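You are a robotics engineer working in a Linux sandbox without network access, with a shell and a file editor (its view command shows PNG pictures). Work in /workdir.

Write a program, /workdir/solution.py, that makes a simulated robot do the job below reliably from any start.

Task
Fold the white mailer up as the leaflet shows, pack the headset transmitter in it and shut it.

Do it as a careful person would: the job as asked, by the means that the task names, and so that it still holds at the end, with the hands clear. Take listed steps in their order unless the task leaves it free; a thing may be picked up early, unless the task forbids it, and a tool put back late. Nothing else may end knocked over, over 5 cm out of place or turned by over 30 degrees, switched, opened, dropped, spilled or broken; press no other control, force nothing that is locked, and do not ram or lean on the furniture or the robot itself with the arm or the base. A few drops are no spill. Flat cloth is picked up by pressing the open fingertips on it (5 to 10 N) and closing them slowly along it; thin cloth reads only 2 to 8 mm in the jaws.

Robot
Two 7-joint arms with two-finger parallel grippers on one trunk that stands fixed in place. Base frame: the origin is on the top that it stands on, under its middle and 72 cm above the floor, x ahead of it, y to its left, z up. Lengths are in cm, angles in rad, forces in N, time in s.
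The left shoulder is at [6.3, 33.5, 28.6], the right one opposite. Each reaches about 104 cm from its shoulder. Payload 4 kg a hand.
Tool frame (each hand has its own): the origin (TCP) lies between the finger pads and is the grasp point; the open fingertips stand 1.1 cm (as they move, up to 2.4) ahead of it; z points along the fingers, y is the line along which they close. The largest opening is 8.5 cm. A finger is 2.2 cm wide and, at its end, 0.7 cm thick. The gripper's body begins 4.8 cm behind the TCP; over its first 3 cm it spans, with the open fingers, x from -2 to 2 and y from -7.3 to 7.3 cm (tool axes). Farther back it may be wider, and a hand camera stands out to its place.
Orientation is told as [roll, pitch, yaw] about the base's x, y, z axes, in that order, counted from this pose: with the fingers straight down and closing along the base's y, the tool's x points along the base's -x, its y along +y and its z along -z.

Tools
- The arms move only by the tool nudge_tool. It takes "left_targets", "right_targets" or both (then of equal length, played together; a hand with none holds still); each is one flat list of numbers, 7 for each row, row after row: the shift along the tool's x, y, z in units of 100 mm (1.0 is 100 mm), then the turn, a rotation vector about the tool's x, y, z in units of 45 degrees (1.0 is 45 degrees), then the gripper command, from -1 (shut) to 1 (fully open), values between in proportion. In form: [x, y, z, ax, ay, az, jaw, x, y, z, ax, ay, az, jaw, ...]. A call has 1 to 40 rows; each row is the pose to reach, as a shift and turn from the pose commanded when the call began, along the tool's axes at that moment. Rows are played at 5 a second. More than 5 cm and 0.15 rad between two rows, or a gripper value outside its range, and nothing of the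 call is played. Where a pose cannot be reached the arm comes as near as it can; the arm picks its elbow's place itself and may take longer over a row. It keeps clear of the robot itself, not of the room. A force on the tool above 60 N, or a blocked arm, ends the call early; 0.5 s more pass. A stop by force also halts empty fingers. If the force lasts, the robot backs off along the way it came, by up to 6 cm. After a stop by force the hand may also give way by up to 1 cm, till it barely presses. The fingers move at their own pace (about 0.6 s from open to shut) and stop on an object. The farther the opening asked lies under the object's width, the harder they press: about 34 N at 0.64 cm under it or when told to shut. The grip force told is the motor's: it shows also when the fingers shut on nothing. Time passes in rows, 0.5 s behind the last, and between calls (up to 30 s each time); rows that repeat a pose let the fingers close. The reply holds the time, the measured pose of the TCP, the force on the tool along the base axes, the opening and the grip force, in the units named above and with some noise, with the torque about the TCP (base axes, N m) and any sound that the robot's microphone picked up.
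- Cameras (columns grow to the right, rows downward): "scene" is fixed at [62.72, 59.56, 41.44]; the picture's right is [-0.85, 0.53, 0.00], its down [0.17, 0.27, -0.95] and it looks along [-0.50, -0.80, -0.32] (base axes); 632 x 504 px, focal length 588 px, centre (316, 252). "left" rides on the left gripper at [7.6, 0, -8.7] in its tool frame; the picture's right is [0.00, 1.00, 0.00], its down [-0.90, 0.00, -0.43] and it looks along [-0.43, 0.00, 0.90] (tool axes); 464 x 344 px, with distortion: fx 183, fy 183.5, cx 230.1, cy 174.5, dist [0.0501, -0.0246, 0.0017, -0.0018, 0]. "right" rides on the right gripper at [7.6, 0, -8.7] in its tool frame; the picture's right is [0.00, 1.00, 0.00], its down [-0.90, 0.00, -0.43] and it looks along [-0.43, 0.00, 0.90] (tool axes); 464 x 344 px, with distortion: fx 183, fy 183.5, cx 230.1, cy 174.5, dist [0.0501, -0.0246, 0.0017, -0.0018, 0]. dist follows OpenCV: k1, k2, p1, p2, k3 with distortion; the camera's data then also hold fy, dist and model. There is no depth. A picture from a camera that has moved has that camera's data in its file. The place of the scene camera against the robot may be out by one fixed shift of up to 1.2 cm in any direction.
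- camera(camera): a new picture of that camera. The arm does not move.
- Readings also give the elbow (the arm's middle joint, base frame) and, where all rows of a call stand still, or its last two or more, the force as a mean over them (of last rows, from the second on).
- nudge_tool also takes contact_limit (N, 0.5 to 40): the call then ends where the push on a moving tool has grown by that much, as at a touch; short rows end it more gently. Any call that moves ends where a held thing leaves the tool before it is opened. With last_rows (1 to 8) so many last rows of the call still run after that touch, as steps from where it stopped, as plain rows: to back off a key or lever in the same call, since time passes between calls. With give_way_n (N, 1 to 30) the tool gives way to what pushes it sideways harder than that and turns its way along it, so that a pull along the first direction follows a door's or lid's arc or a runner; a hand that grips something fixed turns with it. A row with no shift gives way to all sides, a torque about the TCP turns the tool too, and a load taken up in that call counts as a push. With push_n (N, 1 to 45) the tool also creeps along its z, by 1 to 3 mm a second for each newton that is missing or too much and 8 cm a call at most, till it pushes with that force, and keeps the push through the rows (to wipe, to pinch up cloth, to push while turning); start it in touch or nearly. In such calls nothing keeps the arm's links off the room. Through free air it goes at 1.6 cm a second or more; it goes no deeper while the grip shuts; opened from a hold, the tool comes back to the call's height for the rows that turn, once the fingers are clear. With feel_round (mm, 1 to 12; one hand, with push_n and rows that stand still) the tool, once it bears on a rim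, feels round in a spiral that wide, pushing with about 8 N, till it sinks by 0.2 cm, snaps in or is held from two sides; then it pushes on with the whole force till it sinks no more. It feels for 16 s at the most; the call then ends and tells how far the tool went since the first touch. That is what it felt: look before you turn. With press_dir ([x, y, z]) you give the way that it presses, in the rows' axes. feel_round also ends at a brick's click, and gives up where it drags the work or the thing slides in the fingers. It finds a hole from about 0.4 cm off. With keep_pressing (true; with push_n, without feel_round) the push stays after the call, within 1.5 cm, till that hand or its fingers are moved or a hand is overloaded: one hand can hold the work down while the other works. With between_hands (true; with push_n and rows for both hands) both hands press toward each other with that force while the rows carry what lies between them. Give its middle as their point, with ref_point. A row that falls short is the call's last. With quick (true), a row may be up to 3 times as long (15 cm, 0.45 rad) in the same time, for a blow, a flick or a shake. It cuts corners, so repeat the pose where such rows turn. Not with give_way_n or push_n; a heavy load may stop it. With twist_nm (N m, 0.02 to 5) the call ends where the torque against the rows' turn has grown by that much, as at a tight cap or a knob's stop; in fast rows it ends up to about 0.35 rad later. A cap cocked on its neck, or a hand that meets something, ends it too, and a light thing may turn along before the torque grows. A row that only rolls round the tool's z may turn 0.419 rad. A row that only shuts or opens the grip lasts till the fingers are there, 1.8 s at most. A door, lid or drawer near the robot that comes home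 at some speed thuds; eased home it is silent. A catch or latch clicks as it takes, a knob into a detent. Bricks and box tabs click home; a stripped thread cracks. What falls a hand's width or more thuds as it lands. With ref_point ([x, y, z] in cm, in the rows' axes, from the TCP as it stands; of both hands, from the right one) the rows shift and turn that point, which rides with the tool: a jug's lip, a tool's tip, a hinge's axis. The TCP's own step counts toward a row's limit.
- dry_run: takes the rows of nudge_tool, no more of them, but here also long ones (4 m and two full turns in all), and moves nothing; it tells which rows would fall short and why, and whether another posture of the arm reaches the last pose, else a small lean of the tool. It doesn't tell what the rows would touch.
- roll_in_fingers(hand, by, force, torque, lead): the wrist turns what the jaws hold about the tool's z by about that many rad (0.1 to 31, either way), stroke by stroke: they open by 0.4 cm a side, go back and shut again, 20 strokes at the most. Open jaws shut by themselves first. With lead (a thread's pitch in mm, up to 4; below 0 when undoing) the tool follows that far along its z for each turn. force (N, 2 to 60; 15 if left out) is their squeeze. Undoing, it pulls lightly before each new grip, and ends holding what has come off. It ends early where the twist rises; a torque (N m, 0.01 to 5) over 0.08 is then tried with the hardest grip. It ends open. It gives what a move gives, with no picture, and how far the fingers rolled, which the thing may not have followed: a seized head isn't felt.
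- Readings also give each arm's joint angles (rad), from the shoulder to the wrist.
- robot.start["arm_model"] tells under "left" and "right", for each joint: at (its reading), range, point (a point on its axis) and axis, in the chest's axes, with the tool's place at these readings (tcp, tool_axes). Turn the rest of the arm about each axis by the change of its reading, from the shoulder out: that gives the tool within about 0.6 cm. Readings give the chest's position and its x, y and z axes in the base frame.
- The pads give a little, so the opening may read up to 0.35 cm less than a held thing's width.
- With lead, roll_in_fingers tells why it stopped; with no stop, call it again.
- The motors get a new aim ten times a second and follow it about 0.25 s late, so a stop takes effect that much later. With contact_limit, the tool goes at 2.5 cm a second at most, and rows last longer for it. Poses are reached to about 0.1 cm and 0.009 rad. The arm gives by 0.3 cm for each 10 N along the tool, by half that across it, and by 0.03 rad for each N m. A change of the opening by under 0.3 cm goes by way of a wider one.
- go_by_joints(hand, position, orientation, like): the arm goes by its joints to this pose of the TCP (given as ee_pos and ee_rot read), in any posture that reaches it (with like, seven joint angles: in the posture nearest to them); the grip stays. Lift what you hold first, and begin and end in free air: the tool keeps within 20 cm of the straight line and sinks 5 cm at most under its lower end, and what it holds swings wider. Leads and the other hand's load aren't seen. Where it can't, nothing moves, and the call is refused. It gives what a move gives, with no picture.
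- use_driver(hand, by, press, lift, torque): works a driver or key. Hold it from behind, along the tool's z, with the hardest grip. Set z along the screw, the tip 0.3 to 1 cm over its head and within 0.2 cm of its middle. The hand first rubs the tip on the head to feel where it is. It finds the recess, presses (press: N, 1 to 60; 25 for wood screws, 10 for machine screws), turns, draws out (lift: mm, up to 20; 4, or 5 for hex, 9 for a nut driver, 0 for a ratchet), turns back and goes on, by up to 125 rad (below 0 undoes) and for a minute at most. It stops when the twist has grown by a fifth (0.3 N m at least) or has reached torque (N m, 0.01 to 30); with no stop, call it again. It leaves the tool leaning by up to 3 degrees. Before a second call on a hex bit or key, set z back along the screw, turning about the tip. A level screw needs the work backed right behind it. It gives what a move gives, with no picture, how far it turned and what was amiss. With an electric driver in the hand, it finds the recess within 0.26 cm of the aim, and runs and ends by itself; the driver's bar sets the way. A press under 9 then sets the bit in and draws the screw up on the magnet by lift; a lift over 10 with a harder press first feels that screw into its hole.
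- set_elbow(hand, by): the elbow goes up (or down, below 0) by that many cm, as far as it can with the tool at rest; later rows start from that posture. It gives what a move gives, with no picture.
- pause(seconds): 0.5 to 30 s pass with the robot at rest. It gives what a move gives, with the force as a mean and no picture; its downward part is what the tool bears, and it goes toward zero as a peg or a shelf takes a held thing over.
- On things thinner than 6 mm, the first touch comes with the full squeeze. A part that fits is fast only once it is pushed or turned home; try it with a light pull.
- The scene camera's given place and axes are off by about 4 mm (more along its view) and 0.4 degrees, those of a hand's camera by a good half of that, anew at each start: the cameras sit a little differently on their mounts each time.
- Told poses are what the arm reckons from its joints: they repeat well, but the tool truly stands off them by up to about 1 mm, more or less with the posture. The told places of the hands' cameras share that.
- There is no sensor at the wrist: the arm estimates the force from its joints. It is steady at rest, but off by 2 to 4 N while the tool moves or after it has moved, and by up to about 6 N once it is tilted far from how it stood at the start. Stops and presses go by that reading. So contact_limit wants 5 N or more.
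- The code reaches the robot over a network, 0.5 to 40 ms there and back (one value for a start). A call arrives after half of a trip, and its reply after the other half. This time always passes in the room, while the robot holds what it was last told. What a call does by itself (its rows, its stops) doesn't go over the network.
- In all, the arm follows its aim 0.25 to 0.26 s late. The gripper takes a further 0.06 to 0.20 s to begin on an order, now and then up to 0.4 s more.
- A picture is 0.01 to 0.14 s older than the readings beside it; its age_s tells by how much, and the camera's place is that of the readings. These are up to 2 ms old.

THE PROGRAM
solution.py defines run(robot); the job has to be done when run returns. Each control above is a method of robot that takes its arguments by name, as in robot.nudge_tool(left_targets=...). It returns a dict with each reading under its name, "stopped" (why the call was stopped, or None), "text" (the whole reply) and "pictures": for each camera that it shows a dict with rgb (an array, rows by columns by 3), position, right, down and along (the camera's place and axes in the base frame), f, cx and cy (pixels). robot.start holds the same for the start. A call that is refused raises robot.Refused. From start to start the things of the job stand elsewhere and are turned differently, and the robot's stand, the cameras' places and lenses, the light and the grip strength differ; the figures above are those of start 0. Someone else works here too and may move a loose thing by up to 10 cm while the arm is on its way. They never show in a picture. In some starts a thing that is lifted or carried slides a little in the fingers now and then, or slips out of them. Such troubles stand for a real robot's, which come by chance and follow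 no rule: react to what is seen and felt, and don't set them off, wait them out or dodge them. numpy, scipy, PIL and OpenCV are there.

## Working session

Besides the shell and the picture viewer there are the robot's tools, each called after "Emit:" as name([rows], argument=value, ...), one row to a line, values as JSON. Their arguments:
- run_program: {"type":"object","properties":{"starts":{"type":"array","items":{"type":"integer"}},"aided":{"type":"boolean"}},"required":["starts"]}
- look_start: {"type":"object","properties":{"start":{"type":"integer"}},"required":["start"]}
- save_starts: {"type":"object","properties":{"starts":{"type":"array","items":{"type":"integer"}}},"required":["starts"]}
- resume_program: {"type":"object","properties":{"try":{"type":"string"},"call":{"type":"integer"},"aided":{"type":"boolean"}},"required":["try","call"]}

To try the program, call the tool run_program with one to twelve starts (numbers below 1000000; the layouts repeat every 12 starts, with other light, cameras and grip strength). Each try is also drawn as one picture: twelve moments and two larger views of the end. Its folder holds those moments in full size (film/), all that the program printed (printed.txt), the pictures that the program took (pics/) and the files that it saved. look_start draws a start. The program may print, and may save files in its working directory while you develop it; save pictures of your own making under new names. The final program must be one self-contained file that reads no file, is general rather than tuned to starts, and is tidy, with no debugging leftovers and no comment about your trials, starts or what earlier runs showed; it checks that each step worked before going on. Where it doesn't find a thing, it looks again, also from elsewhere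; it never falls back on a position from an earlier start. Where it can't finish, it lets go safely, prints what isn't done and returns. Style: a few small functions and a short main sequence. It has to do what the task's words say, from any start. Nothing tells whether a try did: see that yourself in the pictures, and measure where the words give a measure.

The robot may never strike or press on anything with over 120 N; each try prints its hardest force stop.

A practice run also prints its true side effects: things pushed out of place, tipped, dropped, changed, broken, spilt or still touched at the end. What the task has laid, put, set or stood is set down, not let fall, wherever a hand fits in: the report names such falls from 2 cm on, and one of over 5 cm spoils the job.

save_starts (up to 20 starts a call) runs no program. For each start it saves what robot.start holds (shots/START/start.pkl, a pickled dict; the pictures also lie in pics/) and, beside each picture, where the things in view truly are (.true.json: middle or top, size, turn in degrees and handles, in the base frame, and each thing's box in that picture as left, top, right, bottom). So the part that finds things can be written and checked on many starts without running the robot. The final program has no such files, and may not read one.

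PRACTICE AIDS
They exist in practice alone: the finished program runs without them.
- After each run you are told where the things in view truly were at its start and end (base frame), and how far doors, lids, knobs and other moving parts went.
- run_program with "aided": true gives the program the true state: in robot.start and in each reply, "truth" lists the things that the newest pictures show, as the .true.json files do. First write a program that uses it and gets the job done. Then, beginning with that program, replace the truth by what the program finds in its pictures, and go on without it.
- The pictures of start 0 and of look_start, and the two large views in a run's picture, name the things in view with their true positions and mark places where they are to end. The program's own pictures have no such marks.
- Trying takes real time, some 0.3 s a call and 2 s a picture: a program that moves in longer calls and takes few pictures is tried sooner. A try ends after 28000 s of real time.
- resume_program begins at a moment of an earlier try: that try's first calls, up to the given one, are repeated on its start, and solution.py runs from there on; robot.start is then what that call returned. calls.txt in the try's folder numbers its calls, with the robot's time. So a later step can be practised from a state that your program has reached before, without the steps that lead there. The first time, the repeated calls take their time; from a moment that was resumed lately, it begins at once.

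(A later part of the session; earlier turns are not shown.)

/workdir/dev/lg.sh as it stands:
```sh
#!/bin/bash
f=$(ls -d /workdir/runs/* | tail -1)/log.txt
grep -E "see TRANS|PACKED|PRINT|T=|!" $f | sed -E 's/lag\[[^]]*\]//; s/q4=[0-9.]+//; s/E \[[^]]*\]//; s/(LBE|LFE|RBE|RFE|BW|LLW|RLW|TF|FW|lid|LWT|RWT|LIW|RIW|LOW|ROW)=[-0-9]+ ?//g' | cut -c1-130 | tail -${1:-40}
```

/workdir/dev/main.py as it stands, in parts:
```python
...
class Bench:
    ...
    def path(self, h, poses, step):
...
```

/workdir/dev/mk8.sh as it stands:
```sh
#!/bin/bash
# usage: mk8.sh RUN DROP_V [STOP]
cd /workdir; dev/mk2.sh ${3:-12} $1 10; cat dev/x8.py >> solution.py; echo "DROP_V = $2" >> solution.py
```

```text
truly, parts that move: white mailer front wall turns from 90 (shut) to 0 (open) degrees: 0 at the start, 0 to 151.7 on the way, 88.9 at the end; white mailer right front ear turns from 90 (shut) to 0 (open) degrees: -0 at the start, -48.5 to 166.5 on the way, 89.4 at the end; white mailer left inner wall turns from 90 (shut) to 0 (open) degrees: 0 at the start, 0 to 111 on the way, 89.6 at the end; white mailer left front ear turns from 90 (shut) to 0 (open) degrees: -0 at the start, -48.5 to 162.6 on the way, 89.9 at the end; white mailer left wall top turns from 90 (shut) to 0 (open) degrees: 0 at the start, 0 to 99.2 on the way, 89.6 at the end; white mailer left outer wall turns from 90 (shut) to 0 (open) degrees: -0 at the start, -0 to 90.6 on the way, 89.5 at the end; white mailer right outer wall turns from 90 (shut) to 0 (open) degrees: -0 at the start, -0.1 to 90.7 on the way, 89.5 at the end; white mailer right wall top turns from 90 (shut) to 0 (open) degrees: 0 at the start, -0.7 to 99 on the way, 92.6 at the end
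Could not pack the transmitter: stopped in row 19 (right hand): the held thing left the tool; the commanded pose is now the measured one
The mailer is folded, packed and shut.

start 102: the program ran to its end; ended at 546 s after 275 calls; force stops 0; side effects: none; picture: runs/041_start102/film.png
truly, at the start (base frame, cm): white mailer middle [13.2, 0.2, 0.2], turned 85.0 degrees; headset transmitter middle [17.8, -25.1, 1.2], turned 36.0 degrees; white mailer inside top [12.8, 0.2, 0.3], turned 85.0 degrees; white mailer front wall middle [21.0, -0.5, 0.2], turned to 0.0 degrees (shut 90.0, open 0.0); white mailer right front ear middle [21.8, 9.7, 0.2], turned to -0.0 degrees (shut 90.0, open 0.0); white mailer left front ear middle [19.9, -10.7, 0.2], turned to -0.0 degrees (shut 90.0, open 0.0); white mailer right outer wall middle [14.2, 11.1, 0.2], turned to -0.0 degrees (shut 90.0, open 0.0); white mailer right wall top middle [14.5, 13.9, 0.2], turned to 0.0 degrees (shut 90.0, open 0.0); white mailer right inner wall middle [14.8, 16.8, 0.2], turned to 0.0 degrees (shut 90.0, open 0.0); white mailer left outer wall middle [12.2, -10.6, 0.2], turned to -0.0 degrees (shut 90.0, open 0.0); white mailer left wall top middle [12.0, -13.5, 0.2], turned to 0.0 degrees (shut 90.0, open 0.0); white mailer left inner wall middle [11.7, -16.3, 0.2], turned to 0.0 degrees (shut 90.0, open 0.0); white mailer back wall middle [5.4, 0.9, 0.2], turned to -0.0 degrees (shut 90.0, open 0.0); white mailer right back ear middle [6.6, 11.1, 0.2], turned to 0.0 degrees (shut 90.0, open 0.0); white mailer left back ear middle [4.6, -9.3, 0.2], turned to 0.0 degrees (shut 90.0, open 0.0)
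truly, at the end (base frame, cm): white mailer middle [24.2, 5.3, 0.2], turned 91.0 degrees; headset transmitter middle [24.3, 5.4, 1.5], turned 91.0 degrees; white mailer inside top [23.8, 5.3, 0.3], turned 91.0 degrees; white mailer lid middle [24.1, 5.3, 5.0], turned to 91.1 degrees (shut 90.0, open 0.0); white mailer back wall middle [19.0, 5.2, 2.7], turned to 91.5 degrees (shut 90.0, open 0.0); white mailer left wall top middle [24.2, -2.7, 5.3], turned to 88.2 degrees (shut 90.0, open 0.0); white mailer right wall top middle [24.1, 13.3, 5.2], turned to 92.3 degrees (shut 90.0, open 0.0); white mailer left lid wing middle [24.2, -2.0, 3.2], turned to 88.7 degrees (shut 90.0, open 0.0); white mailer right lid wing middle [24.1, 12.5, 3.2], turned to 89.4 degrees (shut 90.0, open 0.0); white mailer left inner wall middle [24.2, -2.4, 2.8], turned to 91.0 degrees (shut 90.0, open 0.0); white mailer right inner wall middle [24.1, 12.9, 2.7], turned to 86.9 degrees (shut 90.0, open 0.0); white mailer front wall middle [29.5, 5.3, 2.7], turned to 89.0 degrees (shut 90.0, open 0.0); white mailer left outer wall middle [24.3, -3.1, 2.7], turned to 89.4 degrees (shut 90.0, open 0.0); white mailer right outer wall middle [24.1, 13.6, 2.7], turned to 89.5 degrees (shut 90.0, open 0.0); white mailer left front ear middle [27.3, -2.7, 2.6], turned to 89.5 degrees (shut 90.0, open 0.0); white mailer right front ear middle [27.1, 13.3, 2.6], turned to 89.4 degrees (shut 90.0, open 0.0)
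truly, parts that move: white mailer front wall turns from 90 (shut) to 0 (open) degrees: 0 at the start, 0 to 152.4 on the way, 89 at the end; white mailer right front ear turns from 90 (shut) to 0 (open) degrees: -0 at the start, -51 to 165.9 on the way, 89.4 at the end; white mailer left front ear turns from 90 (shut) to 0 (open) degrees: -0 at the start, -51 to 164 on the way, 89.5 at the end; white mailer right outer wall turns from 90 (shut) to 0 (open) degrees: -0 at the start, -0 to 90.7 on the way, 89.5 at the end; white mailer right wall top turns from 90 (shut) to 0 (open) degrees: 0 at the start, -0.7 to 99 on the way, 92.3 at the end; white mailer right inner wall turns from 90 (shut) to 0 (open) degrees: 0 at the start, 0 to 110.2 on the way, 86.9 at the end; white mailer left outer wall turns from 90 (shut) to 0 (open) degrees: -0 at the start, -0 to 90.6 on the way, 89.4 at the end; white mailer left wall top turns from 90 (shut) to 0 (open) degrees: 0 at the start, 0 to 99 on the way, 88.2 at the end
The mailer is folded, packed and shut.

start 103: the program ran to its end; ended at 542 s after 275 calls; force stops 0; side effects: none; picture: runs/041_start103/film.png
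truly, at the start (base frame, cm): white mailer middle [16.4, -8.0, 0.2], turned 83.0 degrees; headset transmitter middle [-0.4, -22.9, 1.2], turned 37.0 degrees; white mailer inside top [16.0, -7.9, 0.3], turned 83.0 degrees; white mailer front wall middle [24.2, -8.9, 0.2], turned to 0.0 degrees (shut 90.0, open 0.0); white mailer left inner wall middle [14.5, -24.5, 0.2], turned to 0.0 degrees (shut 90.0, open 0.0); white mailer left front ear middle [22.9, -19.1, 0.2], turned to -0.0 degrees (shut 90.0, open 0.0); white mailer right front ear middle [25.3, 1.3, 0.2], turned to -0.0 degrees (shut 90.0, open 0.0); white mailer left wall top middle [14.8, -21.7, 0.2], turned to 0.0 degrees (shut 90.0, open 0.0); white mailer left outer wall middle [15.2, -18.8, 0.2], turned to -0.0 degrees (shut 90.0, open 0.0); white mailer left back ear middle [7.6, -17.3, 0.2], turned to 0.0 degrees (shut 90.0, open 0.0); white mailer right outer wall middle [17.7, 2.9, 0.2], turned to -0.0 degrees (shut 90.0, open 0.0)
truly, at the end (base frame, cm): white mailer inside top [23.4, 5.3, 0.3], turned 91.0 degrees; white mailer lid middle [23.7, 5.3, 5.0], turned to 91.1 degrees (shut 90.0, open 0.0); white mailer back wall middle [18.6, 5.2, 2.7], turned to 91.5 degrees (shut 90.0, open 0.0); white mailer left wall top middle [24.0, -2.7, 5.3], turned to 90.9 degrees (shut 90.0, open 0.0); white mailer right wall top middle [23.6, 13.3, 5.2], turned to 93.4 degrees (shut 90.0, open 0.0); white mailer left lid wing middle [23.9, -1.9, 3.2], turned to 90.2 degrees (shut 90.0, open 0.0); white mailer right lid wing middle [23.6, 12.5, 3.2], turned to 88.7 degrees (shut 90.0, open 0.0); white mailer left inner wall middle [24.0, -2.4, 2.7], turned to 88.3 degrees (shut 90.0, open 0.0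); white mailer tuck flap middle [28.8, 5.4, 2.6], turned to 88.4 degrees (shut 90.0, open 0.0); white mailer right inner wall middle [23.6, 12.9, 2.7], turned to 85.8 degrees (shut 90.0, open 0.0); white mailer front wall middle [29.1, 5.4, 2.7], turned to 88.9 degrees (shut 90.0, open 0.0); white mailer right outer wall middle [23.6, 13.6, 2.7], turned to 89.5 degrees (shut 90.0, open 0.0); white mailer left outer wall middle [24.0, -3.1, 2.7], turned to 89.4 degrees (shut 90.0, open 0.0)
truly, parts that move: white mailer front wall turns from 90 (shut) to 0 (open) degrees: 0 at the start, 0 to 152.9 on the way, 88.9 at the end; white mailer left inner wall turns from 90 (shut) to 0 (open) degrees: 0 at the start, 0 to 110.2 on the way, 88.3 at the end; white mailer left front ear turns from 90 (shut) to 0 (open) degrees: -0 at the start, -52.7 to 166.1 on the way, 89.5 at the end; white mailer right front ear turns from 90 (shut) to 0 (open) degrees: -0 at the start, -52.7 to 171.7 on the way, 89.4 at the end; white mailer left wall top turns from 90 (shut) to 0 (open) degrees: 0 at the start, 0 to 99.1 on the way, 90.9 at the end; white mailer left outer wall turns from 90 (shut) to 0 (open) degrees: -0 at the start, -0 to 90.7 on the way, 89.4 at the end; white mailer left back ear turns from 90 (shut) to 0 (open) degrees: 0 at the start, -42.9 to 162 on the way, 89.5 at the end; white mailer right outer wall turns from 90 (shut) to 0 (open) degrees: -0 at the start, -0 to 90.6 on the way, 89.5 at the end
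The mailer is folded, packed and shut.

start 104: the program ran to its end; ended at 552 s after 276 calls; force stops 0; side effects: none; picture: runs/041_start104/film.png
truly, at the start (base frame, cm): white mailer middle [18.9, 6.0, 0.2], turned 76.0 degrees; headset transmitter middle [16.9, -28.5, 1.2], turned -76.0 degrees; white mailer inside top [18.5, 6.1, 0.3], turned 76.0 degrees; white mailer right front ear middle [28.9, 14.0, 0.2], turned to -0.0 degrees (shut 90.0, open 0.0); white mailer front wall middle [26.4, 4.1, 0.2], turned to 0.0 degrees (shut 90.0, open 0.0); white mailer right outer wall middle [21.6, 16.6, 0.2], turned to -0.0 degrees (shut 90.0, open 0.0); white mailer left front ear middle [23.8, -5.8, 0.2], turned to -0.0 degrees (shut 90.0, open 0.0); white mailer right wall top middle [22.3, 19.4, 0.2], turned to 0.0 degrees (shut 90.0, open 0.0); white mailer right inner wall middle [23.0, 22.1, 0.2], turned to 0.0 degrees (shut 90.0, open 0.0)
truly, at the end (base frame, cm): white mailer middle [24.4, 5.2, 0.2], turned 90.0 degrees; white mailer inside top [24.0, 5.2, 0.3], turned 90.0 degrees; white mailer lid middle [24.3, 5.2, 5.0], turned to 91.1 degrees (shut 90.0, open 0.0); white mailer back wall middle [19.2, 5.2, 2.7], turned to 91.5 degrees (shut 90.0, open 0.0); white mailer left wall top middle [24.4, -2.8, 5.3], turned to 86.5 degrees (shut 90.0, open 0.0); white mailer right wall top middle [24.3, 13.2, 5.2], turned to 92.8 degrees (shut 90.0, open 0.0); white mailer left lid wing middle [24.4, -2.0, 3.2], turned to 89.3 degrees (shut 90.0, open 0.0); white mailer left inner wall middle [24.4, -2.4, 2.8], turned to 92.7 degrees (shut 90.0, open 0.0); white mailer right inner wall middle [24.3, 12.8, 2.7],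 turned to 86.4 degrees (shut 90.0, open 0.0); white mailer front wall middle [29.6, 5.2, 2.7], turned to 88.9 degrees (shut 90.0, open 0.0); white mailer left outer wall middle [24.4, -3.2, 2.7], turned to 89.4 degrees (shut 90.0, open 0.0); white mailer right outer wall middle [24.3, 13.6, 2.7], turned to 89.5 degrees (shut 90.0, open 0.0); white mailer left front ear middle [27.4, -2.8, 2.6], turned to 89.4 degrees (shut 90.0, open 0.0); white mailer right front ear middle [27.3, 13.2, 2.6], turned to 89.4 degrees (shut 90.0, open 0.0); cap electrode middle [16.8, 46.8, 1.8], turned 90.0 degrees
truly, parts that move: white mailer right front ear turns from 90 (shut) to 0 (open) degrees: -0 at the start, -49.4 to 171.8 on the way, 89.4 at the end; white mailer front wall turns from 90 (shut) to 0 (open) degrees: 0 at the start, 0 to 152 on the way, 88.9 at the end; white mailer right outer wall turns from 90 (shut) to 0 (open) degrees: -0 at the start, -0.1 to 90.7 on the way, 89.5 at the end; white mailer left front ear turns from 90 (shut) to 0 (open) degrees: -0 at the start, -49.4 to 164.5 on the way, 89.4 at the end; white mailer right wall top turns from 90 (shut) to 0 (open) degrees: 0 at the start, -0.7 to 97.8 on the way, 92.8 at the end; white mailer right inner wall turns from 90 (shut) to 0 (open) degrees: 0 at the start, 0 to 110.8 on the way, 86.4 at the end; white mailer right back ear turns from 90 (shut) to 0 (open) degrees: 0 at the start, -34.5 to 160.6 on the way, 89.5 at the end; white mailer right lid wing turns from 90 (shut) to 0 (open) degrees: 0 at the start, 0 to 153.3 on the way, 88.7 at the end
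The mailer is folded, packed and shut.

start 105: the program ran to its end; ended at 572 s after 284 calls; force stops 0; side effects: none; picture: runs/041_start105/film.png
truly, at the start (base frame, cm): white mailer middle [21.0, -10.4, 0.2], turned 100.0 degrees; headset transmitter middle [17.7, -35.4, 1.2], turned -111.0 degrees; white mailer inside top [20.6, -10.5, 0.3], turned 100.0 degrees; white mailer left inner wall middle [24.0, -26.7, 0.2], turned to 0.0 degrees (shut 90.0, open 0.0); white mailer front wall middle [28.7, -9.0, 0.2], turned to 0.0 degrees (shut 90.0, open 0.0); white mailer right front ear middle [26.7, 1.1, 0.2], turned to -0.0 degrees (shut 90.0, open 0.0); white mailer left wall top middle [23.5, -24.0, 0.2], turned to 0.0 degrees (shut 90.0, open 0.0); white mailer left front ear middle [30.4, -19.1, 0.2], turned to -0.0 degrees (shut 90.0, open 0.0); white mailer left outer wall middle [23.0, -21.1, 0.2], turned to -0.0 degrees (shut 90.0, open 0.0); white mailer right outer wall middle [19.1, 0.3, 0.2], turned to -0.0 degrees (shut 90.0, open 0.0); white mailer left back ear middle [15.3, -21.9, 0.2], turned to 0.0 degrees (shut 90.0, open 0.0); white mailer right wall top middle [18.5, 3.2, 0.2], turned to 0.0 degrees (shut 90.0, open 0.0); white mailer right inner wall middle [18.0, 5.9, 0.2], turned to 0.0 degrees (shut 90.0, open 0.0); white mailer back wall middle [13.3, -11.8, 0.2], turned to -0.0 degrees (shut 90.0, open 0.0); white mailer right back ear middle [11.6, -1.7, 0.2], turned to 0.0 degrees (shut 90.0, open 0.0); white mailer left lid wing middle [7.4, -22.1, 0.2], turned to 0.0 degrees (shut 90.0, open 0.0)
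truly, at the end (base frame, cm): white mailer middle [23.6, 5.4, 0.2], turned 90.0 degrees; headset transmitter middle [23.7, 5.3, 1.5], turned -90.0 degrees; white mailer inside top [23.2, 5.4, 0.3], turned 90.0 degrees; white mailer lid middle [23.6, 5.4, 5.0], turned to 91.1 degrees (shut 90.0, open 0.0); white mailer back wall middle [18.4, 5.4, 2.7], turned to 91.5 degrees (shut 90.0, open 0.0); white mailer left wall top middle [23.7, -2.6, 5.3], turned to 89.8 degrees (shut 90.0, open 0.0); white mailer right wall top middle [23.6, 13.4, 5.2], turned to 92.7 degrees (shut 90.0, open 0.0); white mailer left lid wing middle [23.7, -1.8, 3.2], turned to 88.9 degrees (shut 90.0, open 0.0); white mailer right lid wing middle [23.6, 12.6, 3.2], turned to 88.7 degrees (shut 90.0, open 0.0); white mailer left inner wall middle [23.7, -2.2, 2.8], turned to 89.4 degrees (shut 90.0, open 0.0); white mailer front wall middle [28.9, 5.4, 2.7], turned to 88.9 degrees (shut 90.0, open 0.0); white mailer right inner wall middle [23.6, 13.0, 2.7], turned to 86.5 degrees (shut 90.0, open 0.0); white mailer left back ear middle [20.8, -2.6, 2.5], turned to 89.5 degrees (shut 90.0, open 0.0); white mailer left outer wall middle [23.7, -2.9, 2.7], turned to 89.4 degrees (shut 90.0, open 0.0); white mailer right outer wall middle [23.6, 13.8, 2.7], turned to 89.5 degrees (shut 90.0, open 0.0); white mailer left front ear middle [26.7, -2.6, 2.6], turned to 89.4 degrees (shut 90.0, open 0.0)
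truly, parts that move: white mailer left inner wall turns from 90 (shut) to 0 (open) degrees: 0 at the start, 0 to 110.4 on the way, 89.4 at the end; white mailer front wall turns from 90 (shut) to 0 (open) degrees: 0 at the start, 0 to 151.9 on the way, 88.9 at the end; white mailer right front ear turns from 90 (shut) to 0 (open) degrees: -0 at the start, -49.4 to 166.9 on the way, 89.4 at the end; white mailer left wall top turns from 90 (shut) to 0 (open) degrees: 0 at the start, 0 to 99.2 on the way, 89.8 at the end; white mailer left front ear turns from 90 (shut) to 0 (open) degrees: -0 at the start, -49.4 to 162.7 on the way, 89.4 at the end; white mailer left outer wall turns from 90 (shut) to 0 (open) degrees: -0 at the start, -0 to 90.6 on the way, 89.4 at the end; white mailer right outer wall turns from 90 (shut) to 0 (open) degrees: -0 at the start, -0 to 90.7 on the way, 89.5 at the end; white mailer left back ear turns from 90 (shut) to 0 (open) degrees: 0 at the start, -47.8 to 162.7 on the way, 89.5 at the end
Could not crease the tuck flap: the fingers did not come to bear on the rim
The mailer is folded, packed and shut.

start 106: the program ran to its end; ended at 542 s after 272 calls; force stops 0; side effects: none; picture: runs/041_start106/film.png
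truly, at the start (base frame, cm): white mailer middle [16.1, -0.3, 0.2], turned 84.0 degrees; headset transmitter middle [26.2, -27.1, 1.2], turned 91.0 degrees; white mailer inside top [15.7, -0.3, 0.3], turned 84.0 degrees; white mailer left front ear middle [22.7, -11.3, 0.2], turned to -0.0 degrees (shut 90.0, open 0.0); white mailer left inner wall middle [14.4, -16.9, 0.2], turned to 0.0 degrees (shut 90.0, open 0.0); white mailer left wall top middle [14.7, -14.0, 0.2], turned to 0.0 degrees (shut 90.0, open 0.0); white mailer left outer wall middle [15.0, -11.2, 0.2], turned to -0.0 degrees (shut 90.0, open 0.0); white mailer front wall middle [23.8, -1.1, 0.2], turned to 0.0 degrees (shut 90.0, open 0.0); white mailer right front ear middle [24.8, 9.1, 0.2], turned to -0.0 degrees (shut 90.0, open 0.0); white mailer left back ear middle [7.4, -9.7, 0.2], turned to 0.0 degrees (shut 90.0, open 0.0)
truly, at the end (base frame, cm): white mailer lid middle [24.1, 5.3, 5.0], turned to 91.1 degrees (shut 90.0, open 0.0); white mailer back wall middle [18.9, 5.3, 2.7], turned to 91.5 degrees (shut 90.0, open 0.0); white mailer right wall top middle [24.1, 13.3, 5.2], turned to 93.8 degrees (shut 90.0, open 0.0); white mailer left wall top middle [24.1, -2.7, 5.3], turned to 89.0 degrees (shut 90.0, open 0.0); white mailer right lid wing middle [24.1, 12.6, 3.2], turned to 88.7 degrees (shut 90.0, open 0.0); white mailer right inner wall middle [24.1, 13.0, 2.7], turned to 85.4 degrees (shut 90.0, open 0.0); white mailer left inner wall middle [24.1, -2.3, 2.8], turned to 90.2 degrees (shut 90.0, open 0.0); white mailer front wall middle [29.4, 5.3, 2.7], turned to 88.9 degrees (shut 90.0, open 0.0); white mailer right outer wall middle [24.1, 13.7, 2.7], turned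 to 89.5 degrees (shut 90.0, open 0.0); white mailer left outer wall middle [24.1, -3.0, 2.7], turned to 89.4 degrees (shut 90.0, open 0.0); cap electrode middle [16.8, 41.8, 1.8], turned 90.0 degrees
truly, parts that move: white mailer left front ear turns from 90 (shut) to 0 (open) degrees: -0 at the start, -48.6 to 163 on the way, 89.4 at the end; white mailer left inner wall turns from 90 (shut) to 0 (open) degrees: 0 at the start, 0 to 111.1 on the way, 90.2 at the end; white mailer left wall top turns from 90 (shut) to 0 (open) degrees: 0 at the start, 0 to 99.2 on the way, 89 at the end; white mailer left outer wall turns from 90 (shut) to 0 (open) degrees: -0 at the start, -0 to 90.6 on the way, 89.4 at the end; white mailer front wall turns from 90 (shut) to 0 (open) degrees: 0 at the start, 0 to 151.7 on the way, 88.9 at the end; white mailer right front ear turns from 90 (shut) to 0 (open) degrees: -0 at the start, -48.6 to 168.1 on the way, 89.4 at the end; white mailer left back ear turns from 90 (shut) to 0 (open) degrees: 0 at the start, -46.1 to 162.5 on the way, 89.5 at the end; white mailer right inner wall turns from 90 (shut) to 0 (open) degrees: 0 at the start, 0 to 110.7 on the way, 85.4 at the end
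The mailer is folded, packed and shut.

start 107: the program ran to its end; ended at 537 s after 269 calls; force stops 0; side effects: none; picture: runs/041_start107/film.png
truly, at the start (base frame, cm): white mailer middle [18.1, -4.2, 0.2], turned 117.0 degrees; headset transmitter middle [16.3, -29.8, 1.2], turned 178.0 degrees; white mailer inside top [17.7, -4.4, 0.3], turned 117.0 degrees; white mailer left inner wall middle [25.7, -19.0, 0.2], turned to 0.0 degrees (shut 90.0, open 0.0); white mailer left wall top middle [24.4, -16.4, 0.2], turned to 0.0 degrees (shut 90.0, open 0.0); white mailer left outer wall middle [23.1, -13.9, 0.2], turned to -0.0 degrees (shut 90.0, open 0.0); white mailer left back ear middle [15.9, -16.8, 0.2], turned to 0.0 degrees (shut 90.0, open 0.0); white mailer left front ear middle [29.6, -9.8, 0.2], turned to -0.0 degrees (shut 90.0, open 0.0); white mailer left lid wing middle [8.4, -19.3, 0.2], turned to 0.0 degrees (shut 90.0, open 0.0); white mailer front wall middle [25.0, -0.6, 0.2], turned to 0.0 degrees (shut 90.0, open 0.0); white mailer back wall middle [11.1, -7.7, 0.2], turned to -0.0 degrees (shut 90.0, open 0.0)
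truly, at the end (base frame, cm): white mailer lid middle [24.0, 5.2, 5.0], turned to 91.1 degrees (shut 90.0, open 0.0); white mailer back wall middle [18.8, 5.1, 2.7], turned to 91.5 degrees (shut 90.0, open 0.0); white mailer left wall top middle [24.2, -2.9, 5.3], turned to 89.9 degrees (shut 90.0, open 0.0); white mailer right wall top middle [23.9, 13.2, 5.2], turned to 93.1 degrees (shut 90.0, open 0.0); white mailer left lid wing middle [24.1, -2.1, 3.2], turned to 88.7 degrees (shut 90.0, open 0.0); white mailer right lid wing middle [23.9, 12.4, 3.2], turned to 89.5 degrees (shut 90.0, open 0.0); white mailer left inner wall middle [24.2, -2.5, 2.8], turned to 89.3 degrees (shut 90.0, open 0.0); white mailer tuck flap middle [29.0, 5.3, 2.6], turned to 88.4 degrees (shut 90.0, open 0.0); white mailer right inner wall middle [23.9, 12.8, 2.7], turned to 86.1 degrees (shut 90.0, open 0.0); white mailer front wall middle [29.3, 5.3, 2.7], turned to 88.9 degrees (shut 90.0, open 0.0); white mailer left outer wall middle [24.2, -3.2, 2.7], turned to 89.4 degrees (shut 90.0, open 0.0); white mailer right outer wall middle [23.9, 13.5, 2.7], turned to 89.5 degrees (shut 90.0, open 0.0); white mailer left front ear middle [27.2, -2.8, 2.6], turned to 89.5 degrees (shut 90.0, open 0.0); cap electrode middle [7.2, 41.8, 1.8], turned 90.0 degrees; leaflet middle [-21.9, -3.3, 13.3], turned 100.0 degrees
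truly, parts that move: white mailer left inner wall turns from 90 (shut) to 0 (open) degrees: 0 at the start, 0 to 111 on the way, 89.3 at the end; white mailer left wall top turns from 90 (shut) to 0 (open) degrees: 0 at the start, 0 to 99.4 on the way, 89.9 at the end; white mailer left outer wall turns from 90 (shut) to 0 (open) degrees: -0 at the start, -0 to 90.6 on the way, 89.4 at the end; white mailer left back ear turns from 90 (shut) to 0 (open) degrees: 0 at the start, -45.1 to 160.8 on the way, 89.5 at the end; white mailer left front ear turns from 90 (shut) to 0 (open) degrees: -0 at the start, -48.9 to 162.3 on the way, 89.5 at the end; white mailer left lid wing turns from 90 (shut) to 0 (open) degrees: 0 at the start, 0 to 151.1 on the way, 88.7 at the end; white mailer front wall turns from 90 (shut) to 0 (open) degrees: 0 at the start, 0 to 151.8 on the way, 88.9 at the end; white mailer back wall turns from 90 (shut) to 0 (open) degrees: -0 at the start, -0 to 152.8 on the way, 91.5 at the end
The mailer is folded, packed and shut.
```

```bash
cd /workdir; ls runs/041_start101/ runs/041_start101/pics | tail -30; tail -60 runs/041_start101/calls.txt | cut -c1-160; cat dev/mont.py
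```

```text
257_right.json
257_right.png
259_right.json
259_right.png
261_right.json
261_right.png
263_right.json
263_right.png
275_right.json
275_right.png
277_right.json
277_right.png
291_right.json
291_right.png
292_right.json
292_right.png
294_right.json
294_right.png
296_right.json
296_right.png
298_right.json
298_right.png
312_right.json
312_right.png
313_right.json
313_right.png
315_right.json
315_right.png
337_right.json
337_right.png
236 468.2 s camera
237 469.9 s nudge_tool
238 469.9 s camera
239 471.3 s nudge_tool
240 473.2 s nudge_tool
241 473.9 s nudge_tool
242 478.2 s nudge_tool
243 479.7 s nudge_tool
244 480.6 s nudge_tool
245 481.4 s nudge_tool
246 482.7 s nudge_tool
247 484.0 s nudge_tool
248 485.0 s nudge_tool
249 486.4 s nudge_tool
250 489.6 s nudge_tool
251 489.6 s camera
252 489.9 s camera
253 492.4 s nudge_tool
254 492.4 s camera
255 494.9 s nudge_tool
256 494.9 s camera
257 496.5 s nudge_tool
258 496.5 s camera
259 497.9 s nudge_tool
260 499.8 s nudge_tool
261 500.6 s nudge_tool
262 504.1 s nudge_tool
263 505.4 s nudge_tool
264 506.3 s nudge_tool
265 507.3 s nudge_tool
266 508.2 s nudge_tool
267 509.7 s nudge_tool
268 510.7 s nudge_tool
269 512.2 s nudge_tool
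270 515.3 s nudge_tool
271 515.3 s camera
272 515.6 s camera
273 516.6 s nudge_tool
274 516.6 s camera
275 520.9 s nudge_tool
276 522.6 s nudge_tool
277 527.9 s nudge_tool
278 531.4 s nudge_tool
279 533.4 s nudge_tool
280 536.7 s nudge_tool
281 537.4 s nudge_tool
282 538.1 s nudge_tool
283 538.9 s nudge_tool
284 539.9 s nudge_tool
285 540.7 s nudge_tool
286 541.4 s nudge_tool
287 547.9 s pause
288 549.0 s nudge_tool
289 550.2 s nudge_tool
290 553.3 s nudge_tool
291 554.5 s nudge_tool
292 555.8 s nudge_tool
293 567.3 s go_by_joints
294 568.2 s nudge_tool
295 568.3 s camera
import sys
from PIL import Image, ImageDraw
def mont(files, out, cols=2, scale=1.0, crop=None):
    ims=[Image.open(f).convert('RGB') for f in files]
    if crop: ims=[i.crop(crop) for i in ims]
    ims=[i.resize((int(i.width*scale),int(i.height*scale)),Image.LANCZOS) for i in ims]
    w=max(i.width for i in ims);h=max(i.height for i in ims)
    W=Image.new('RGB',(w*min(cols,len(ims)),h*((len(ims)+cols-1)//cols)))
    for k,i in enumerate(ims):
        ImageDraw.Draw(i).text((3,3),files[k].split('/')[-1][:-4],fill=(255,255,0))
        W.paste(i,((k%cols)*w,(k//cols)*h))
    W.save(out)
if __name__=='__main__':
    import argparse
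    a=argparse.ArgumentParser();a.add_argument('f',nargs='+');a.add_argument('-c',type=int,default=2);a.add_argument('-s',type=float,default=1);a.add_argument('-o',default='/tmp/a.png');a.add_argument('-r')
    a=a.parse_args();mont(a.f,a.o,a.c,a.s,tuple(map(int,a.r.split(','))) if a.r else None)
```

```bash
cd /workdir && cat > dev/ends.py <<'E'
"""usage: ends.py RUN -> /tmp/a.png : per try, the last look into the open box and the last picture"""
import sys,glob,os
from PIL import Image, ImageDraw
dirs=sorted(glob.glob(f'runs/{sys.argv[1]}_start*'),key=lambda d:int(d.split('start')[1]))
W=Image.new('RGB',(6*300,((len(dirs)+2)//3)*222))
for k,d in enumerate(dirs):
    fs=sorted(glob.glob(d+'/pics/*_right.png'))
    for j,f in enumerate((fs[-2],fs[-1])):
        im=Image.open(f).convert('RGB').resize((300,222),Image.LANCZOS)
        ImageDraw.Draw(im).text((3,3),d.split('_')[1]+' '+os.path.basename(f),fill=(255,255,0))
        W.paste(im,((k%3*2+j)*300,k//3*222))
W.save('/tmp/a.png')
E
python3 dev/ends.py 041; python3 dev/mont.py runs/041_start101/pics/{275,277,291,292,294,296,298,312}_right.png -c 4 -s .9 -o /tmp/b.png
```

```text
(no output)
```

View /tmp/a.png

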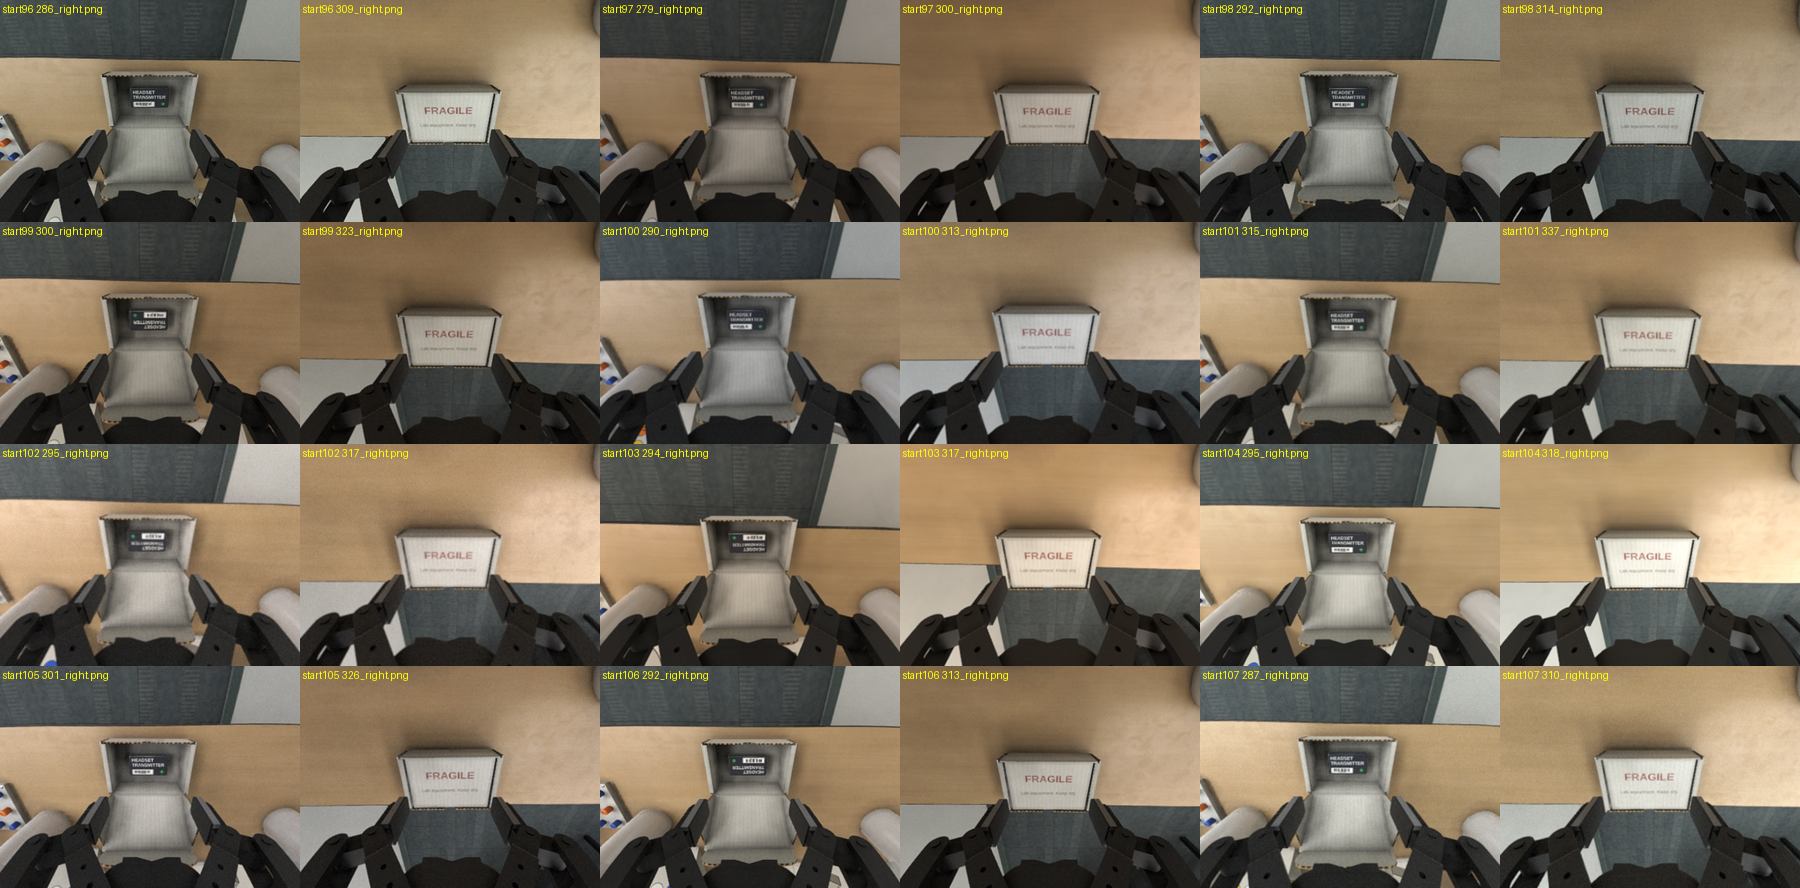

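View /tmp/b.png

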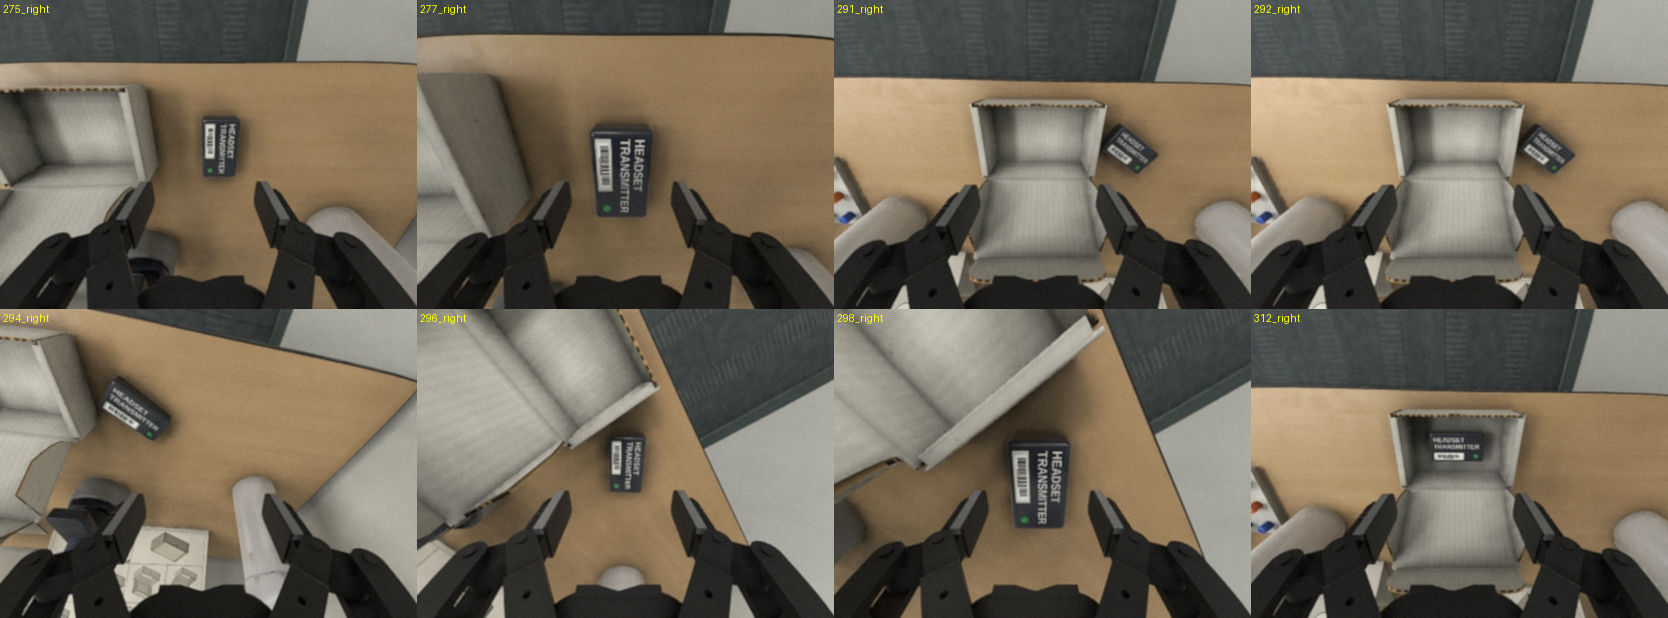

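```bash
cd /workdir && cat dev/x8.py; cat dev/mk2.sh; ls dev; sed -n 1,200p dev/dbg2.py 2>/dev/null | head -120
```

```text
# staged slip: the fingers open when the carried thing passes y = box.y + DROP_V
_moved = Bench.move; _DROPPED = []
def _drop_move(self, h, *poses, **k):
    if k.get('carrying') and len(poses) >= 4 and not _DROPPED:
        _DROPPED.append(1)
        path = self.path(h, poses, .3)
        stop = next(p for p in path if p[0][1] > self.box.y + DROP_V)
        _moved(self, h, *[p for p in poses if p[0][1] < stop[0][1]], stop)
        _moved(self, h, (stop[0], stop[1], 6.), still=4)
        self.picture('scene')
        raise Trouble('staged slip')
    _moved(self, h, *poses, **k)
Bench.move = _drop_move
#!/bin/bash
# usage: mk2.sh STOP [RESUME_RUN MARK] ; env SNAP="f1 f2" VERBOSE=1
cd /workdir
{ cat dev/main.py dev/dbg2.py; echo "STOP = $1"; if [ -n "$2" ]; then echo "RESUME = ('$2', $3)"; else echo "RESUME = None"; fi; echo "SNAP = '$SNAP'.split()"; echo "VERBOSE = ${VERBOSE:-0}"; } > solution.py
python3 -c "import ast;ast.parse(open('solution.py').read())"
bak
base.py
cam.py
dbg.py
dbg2.py
e1.py
e2.py
e3.py
e4.py
e5.py
e6.py
e7.py
e8.py
e9.py
ends.py
fake.py
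geo.py
gmap.py
gr.py
gr2.py
kin.py
last.sh
lg.sh
lib.py
main.py
mk.sh
mk2.sh
mk8.sh
mont.py
p1.py
p2.py
p3.py
post.py
vfine.py
vis.py
vlast.py
vset.py
vsum.py
vtest.py
vtr.py
vtr2.py
vtr3.py
x1.py
x2.py
x3.py
x4.py
x5.py
x6.py
x7.py
x8.py


# ---------------- development only ----------------
import pickle, os, sys, time
np.set_printoptions(precision=2, suppress=True, linewidth=200)
_PREV = {}; _N = [0]
def log(*a):
    with open('log.txt', 'a') as f: print(*a, file=f)
_print = print
def print(*a, **k):
    _print(*a, **k)
    if not k: log('PRINT', *a)
def things(a): return {t['name'].replace('white mailer', '').strip(): t for t in a.now.get('truth') or []}
def ang(a, n): return things(a).get(n, {}).get('now', np.nan)
def changes(a):
    out = []
    for n, t in things(a).items():
        if 'now' in t: out.append('%s=%.0f' % (''.join(w[0] for w in n.split()).upper() if ' ' in n else n, t['now']))
        elif n == '': out.append('M=%s/%.0f/%s' % (str(t['centre']).replace(' ', ''), t['yaw'], t['tilt']))
        elif 'trans' in n: out.append('T=%s/%.0f/%s' % (str(t['centre']).replace(' ', ''), t['yaw'], t['tilt']))
    new = []
    for o in sorted(out):
        o = o.replace('=-0', '=0'); k = o.split('=')[0]
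        if _PREV.get(k, k + '=0') != o: new.append(o)
        _PREV[k] = o
    return ' '.join(new)
def where():
    f, names = sys._getframe(2), []
    while f:
        if f.f_code.co_name not in ('move', 'shift', 'call', '_move', 'attempt', '_attempt', 'run', '_match', '<genexpr>') and f.f_code.co_filename == where.__code__.co_filename: names.append('%s:%d' % (f.f_code.co_name, f.f_lineno))
        f = f.f_back
    return names[0] if names else ''
_call0 = Bench.call
def _call(self, name, **args):
    _N[0] += 1
    try: r = _call0(self, name, **args)
    except self.robot.Refused as e:
        log('   ! refused', name, str(e)[:250]); raise
    if r.get('stopped'): log('   ! stop', str(r['stopped'])[:110])
    for l in r['text'].split('\n'):
        if 'out of reach' in l or 'heard' in l: log('   !', l[:220])
    if name in ('pause', 'go_by_joints'): log('[%d]' % _N[0], name, '|', changes(self))
    return r
Bench.call = _call
_move0 = Bench.move
def _move(self, h, *p, **k):
    w = where()
    try: _move0(self, h, *p, **k)
    finally:
        if SNAP and w.split(':')[0] in SNAP: self.picture('scene')
        q = self.now[h + '_joint angles']; c = changes(self); lag = self.pose(h)[0] - self.aim[h][0]
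        if c or np.abs(lag).max() > .25 or q[3] > 2.48 or VERBOSE:
            log('[%d]' % _N[0], w, h[0], 'lag%s F%.0f g%.2f q4=%.2f' % (lag, np.linalg.norm(self.now[h + '_contact_force']), self.gap(h), q[3]), '|', c)
Bench.move = _move
PIV = {'': (0, 0), 'front wall': (5.25, 0), 'back wall': (-5.25, 0), 'left outer wall': (0, -8.3), 'right outer wall': (0, 8.3)}
def true_frame(a):
    T = things(a); A = []; B = []
    for n, p in PIV.items():
        if n in T: A.append(p); B.append(T[n].get('pivot', T[n]['centre'])[:2])
    yaws = []
    for n, t in T.items():
        if n in ('front wall', 'back wall', 'lid'):
            ax = np.array(t['axis']) * (1 if n != 'front wall' else -1); yaws.append(np.degrees(np.arctan2(-ax[0], ax[1])))
        if n in ('left outer wall', 'right outer wall'):
            ax = np.array(t['axis']) * (1 if n[0] == 'r' else -1); yaws.append(np.degrees(np.arctan2(ax[1], ax[0])))
    if '' in T: yaws.append((T['']['yaw'] + 90) % 360 - 180)
    if not A or not yaws: return None
    yaw = float(np.mean(yaws)); c = np.mean(np.array(B) - np.array(A) @ turn('z', yaw)[:2, :2].T, 0)
    return Frame(c[0], c[1], yaw)
_A = []
_match0 = match
def match(picture, tone, shape, guess, spans):
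    f, q = _match0(picture, tone, shape, guess, spans)
    if spans[0] < 1: return f, q
    name = ([k for k, v in globals().items() if v is shape] + ['SIDE'])[0]; a = _A[0]; t = None
    if name == 'TRANSMITTER':
        t = things(a).get('headset transmitter'); t = t and Frame(*t['centre'][:2], t['yaw'])
    elif 'TABLE' not in name: t = true_frame(a)
    log('[%d]' % _N[0], 'see', name, '%.2f %.2f %.1f q=%.2f' % (f.x, f.y, f.yaw, q), 'err %.2f %.2f %.1f' % (f.x - t.x, f.y - t.y, (f.yaw - t.yaw + 90) % 180 - 90) if t else '', 'E', np.round(a.now['right_elbow'][:2]), '|', changes(a))
    return f, q
_shows0 = shows
def shows(picture, shape, at, width):
    q = _shows0(picture, shape, at, width); log('   shows', [k for k, v in globals().items() if v is shape][0], '%.2f' % q); return q
def mark(a, k):
    d = {n: v for n, v in a.__dict__.items() if n not in ('robot', 'now')}
    d['box'] = a.box and (a.box.x, a.box.y, a.box.yaw)
    pickle.dump((_N[0], d, {n: v for n, v in a.now.items() if n != 'pictures'}), open('mark%d.pkl' % k, 'wb'))
    log('=== mark', k, STEPS[k][0] if k < len(STEPS) else 'end', 'call', _N[0], 't', a.now['time'], 'shift', a.camera_shift, time.strftime('%H:%M:%S'))
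def run(robot):
    first = 0
    if RESUME:
        a = Bench.__new__(Bench); first = RESUME[1]
        _N[0], d, now = pickle.load(open('/workdir/runs/%s/mark%d.pkl' % RESUME, 'rb'))
        a.__dict__.update(d, robot=robot, now={**now, **robot.start}); a.box = Frame(*a.box)
    else: a = Bench(robot)
    _A[:] = [a]
    for k in range(first, STOP):
        mark(a, k)
        if not attempt(a, *STEPS[k]):
            print('GAVE UP'); break
        a.picture('scene'); log('   done |', changes(a))
    else: mark(a, STOP)
_packed0 = packed
def packed(a, box):
    r = _packed0(a, box); log('   shows PACKED', r); return r
_tuc0 = true_up_camera
def true_up_camera(a):
    _tuc0(a); log('   shows TRUE'); log('   shows UP', a.camera_shift)
```

```bash
cd /workdir && dev/mk8.sh 038_start77 -9 && tail -3 solution.py
```

```text
    _moved(self, h, *poses, **k)
Bench.move = _drop_move
DROP_V = -9
```

Emit:
resume_program(try="038_start77", call=224, aided=true)

```text
start 77: the program ran to its end; ended at 568 s after 83 calls; force stops 0; side effects: none; picture: runs/042_start77/film.png
truly, at the start (base frame, cm): white mailer middle [17.4, -9.5, 0.2], turned 95.0 degrees; headset transmitter middle [16.7, -32.1, 1.2], turned -180.0 degrees; white mailer inside top [17.0, -9.5, 0.3], turned 95.0 degrees; white mailer left inner wall middle [19.0, -26.0, 0.2], turned to 0.0 degrees (shut 90.0, open 0.0); white mailer left wall top middle [18.7, -23.2, 0.2], turned to 0.0 degrees (shut 90.0, open 0.0); white mailer left front ear middle [26.0, -19.0, 0.2], turned to -0.0 degrees (shut 90.0, open 0.0); white mailer left outer wall middle [18.5, -20.4, 0.2], turned to -0.0 degrees (shut 90.0, open 0.0); white mailer left back ear middle [10.8, -20.4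, 0.2], turned to 0.0 degrees (shut 90.0, open 0.0); white mailer left lid wing middle [2.8, -20.0, 0.2], turned to 0.0 degrees (shut 90.0, open 0.0); white mailer front wall middle [25.1, -8.8, 0.2], turned to 0.0 degrees (shut 90.0, open 0.0); white mailer back wall middle [9.6, -10.2, 0.2], turned to -0.0 degrees (shut 90.0, open 0.0); white mailer right front ear middle [24.1, 1.4, 0.2], turned to -0.0 degrees (shut 90.0, open 0.0)
truly, at the end (base frame, cm): white mailer middle [24.1, 5.1, 0.2], turned 91.0 degrees; headset transmitter middle [24.3, 5.2, 1.5], turned 91.0 degrees; white mailer lid middle [24.0, 5.1, 5.0], turned to 91.1 degrees (shut 90.0, open 0.0); white mailer back wall middle [18.9, 5.0, 2.7], turned to 91.5 degrees (shut 90.0, open 0.0); white mailer right wall top middle [23.9, 13.1, 5.2], turned to 93.2 degrees (shut 90.0, open 0.0); white mailer left wall top middle [24.2, -2.9, 5.3], turned to 89.4 degrees (shut 90.0, open 0.0); white mailer right lid wing middle [23.9, 12.3, 3.2], turned to 88.7 degrees (shut 90.0, open 0.0); white mailer left lid wing middle [24.2, -2.1, 3.2], turned to 88.8 degrees (shut 90.0, open 0.0); white mailer tuck flap middle [29.1, 5.2, 2.6], turned to 88.4 degrees (shut 90.0, open 0.0); white mailer right inner wall middle [23.9, 12.7, 2.7], turned to 86.0 degrees (shut 90.0, open 0.0); white mailer front wall middle [29.4, 5.2, 2.7], turned to 88.9 degrees (shut 90.0, open 0.0); white mailer left inner wall middle [24.2, -2.6, 2.8], turned to 89.8 degrees (shut 90.0, open 0.0); white mailer right outer wall middle [23.9, 13.4, 2.7], turned to 89.5 degrees (shut 90.0, open 0.0); white mailer left outer wall middle [24.2, -3.3, 2.7], turned to 89.4 degrees (shut 90.0, open 0.0); cap electrode middle [16.8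, 41.8, 1.8], turned 90.0 degrees; cap electrode middle [16.8, 46.2, 1.8], turned 90.0 degrees
truly, parts that move: white mailer left inner wall turns from 90 (shut) to 0 (open) degrees: 0 at the start, 0 to 89.8 on the way, 89.8 at the end; white mailer left wall top turns from 90 (shut) to 0 (open) degrees: 0 at the start, 0 to 89.4 on the way, 89.4 at the end; white mailer left front ear turns from 90 (shut) to 0 (open) degrees: -0 at the start, -0 to -0 on the way, -0 at the end; white mailer left outer wall turns from 90 (shut) to 0 (open) degrees: -0 at the start, -0 to 90.5 on the way, 89.4 at the end; white mailer left back ear turns from 90 (shut) to 0 (open) degrees: 0 at the start, 0 to 89.4 on the way, 89.4 at the end; white mailer left lid wing turns from 90 (shut) to 0 (open) degrees: 0 at the start, 0 to 88.8 on the way, 88.8 at the end; white mailer front wall turns from 90 (shut) to 0 (open) degrees: 0 at the start, 0 to 89.9 on the way, 88.9 at the end; white mailer back wall turns from 90 (shut) to 0 (open) degrees: -0 at the start, -0 to 91.5 on the way, 91.5 at the end
Could not pack the transmitter: staged slip
```

```bash
cd /workdir && dev/lg.sh 40
```

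```text
[225] _drop_move:971 r  F2 g8.46  | M=[24.4,5.1,0.2]/90/0 T=[16.7,-32.1,1.2]/-180/0 
   shows PACKED False
[229] see TRANSMITTER 16.84 -32.11 -0.3 q=0.97 err 0.14 -0.01 -0.3  | 
[231] see TRANSMITTER 16.74 -32.16 -0.7 q=0.97 err 0.04 -0.06 -0.7  | 
[233] see TRANSMITTER 16.66 -32.21 -0.0 q=0.79 err -0.04 -0.11 0.0  | 
[235] _drop_move:971 r  F2 g4.80  | T=[16.7,-32.1,1.2]/180/0
[236] _drop_move:971 r  F3 g4.80  | T=[16.7,-32.1,3.4]/180/0
[237] _drop_move:971 r  F2 g4.80  | T=[22.4,-12.5,2.6]/-179/0
[238] _drop_move:971 r  F1 g4.80  | T=[22.5,-12.5,2.1]/-179/0
[239] _drop_move:971 r  F2 g4.80  | T=[22.4,-12.5,1.6]/-179/0
[240] _drop_move:971 r  F4 g4.80  | T=[22.4,-12.4,1.2]/-179/0
[241] _drop_move:971 r  F2 g7.53  | T=[22.4,-12.5,1.2]/-179/0
[244] see TRANSMITTER 22.41 -12.53 0.6 q=0.99 err 0.01 -0.03 -0.4  | 
[246] see TRANSMITTER 22.36 -12.62 0.4 q=0.99 err -0.04 -0.12 -0.6  | 
[248] _drop_move:971 r  F1 g4.80  | T=[22.4,-12.4,1.2]/-179/0
[249] _drop_move:971 r  F2 g4.80  | T=[22.5,-12.5,3.5]/-179/0
[250] _drop_move:967 r  F2 g4.80  | T=[26.4,-3.8,9.0]/-90/1
[251] _drop_move:968 r  F2 g6.01  | T=[26.3,-12.7,1.2]/94/180
PRINT Could not pack the transmitter: staged slip
   shows PACKED False
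[264] see TRANSMITTER 26.43 -12.70 -85.4 q=0.97 err 0.13 0.00 0.6  | 
[266] see TRANSMITTER 26.47 -12.86 -85.6 q=0.98 err 0.17 -0.16 0.4  | 
[268] see TRANSMITTER 26.46 -13.01 -85.7 q=0.99 err 0.16 -0.31 0.3  | 
[270] _drop_move:971 r  F1 g4.80  | T=[26.5,-12.7,1.2]/94/180
[271] _drop_move:971 r  F2 g4.80  | T=[26.6,-12.6,3.4]/94/180
[272] _drop_move:971 r  F1 g4.80  | T=[24.8,5.2,6.2]/90/180
[273] _drop_move:971 r  F1 g4.80  | T=[24.6,5.2,3.2]/90/180
[274] _drop_move:971 r  F1 g4.80  | T=[24.6,5.2,2.7]/90/180
[275] _drop_move:971 r  F1 g4.80  | T=[24.6,5.2,2.2]/90/180
[276] _drop_move:971 r  F1 g4.80  | T=[24.6,5.2,1.7]/90/180
[277] _drop_move:971 r  F2 g5.38  | M=[24.3,5.1,0.2]/90/0 T=[24.6,5.2,1.5]/90/180
   shows PACKED True
   ! stop stopped in row 1 (left hand): the held thing left the tool; the commanded pose is now the measured one
[293] _drop_move:971 r  F24 g6.12  | M=[24.0,5.1,0.2]/91/0 T=[24.3,5.2,1.5]/91/180 
   ! stop stopped in row 3 (right hand): the held thing left the tool; the commanded pose is now the measured one
```

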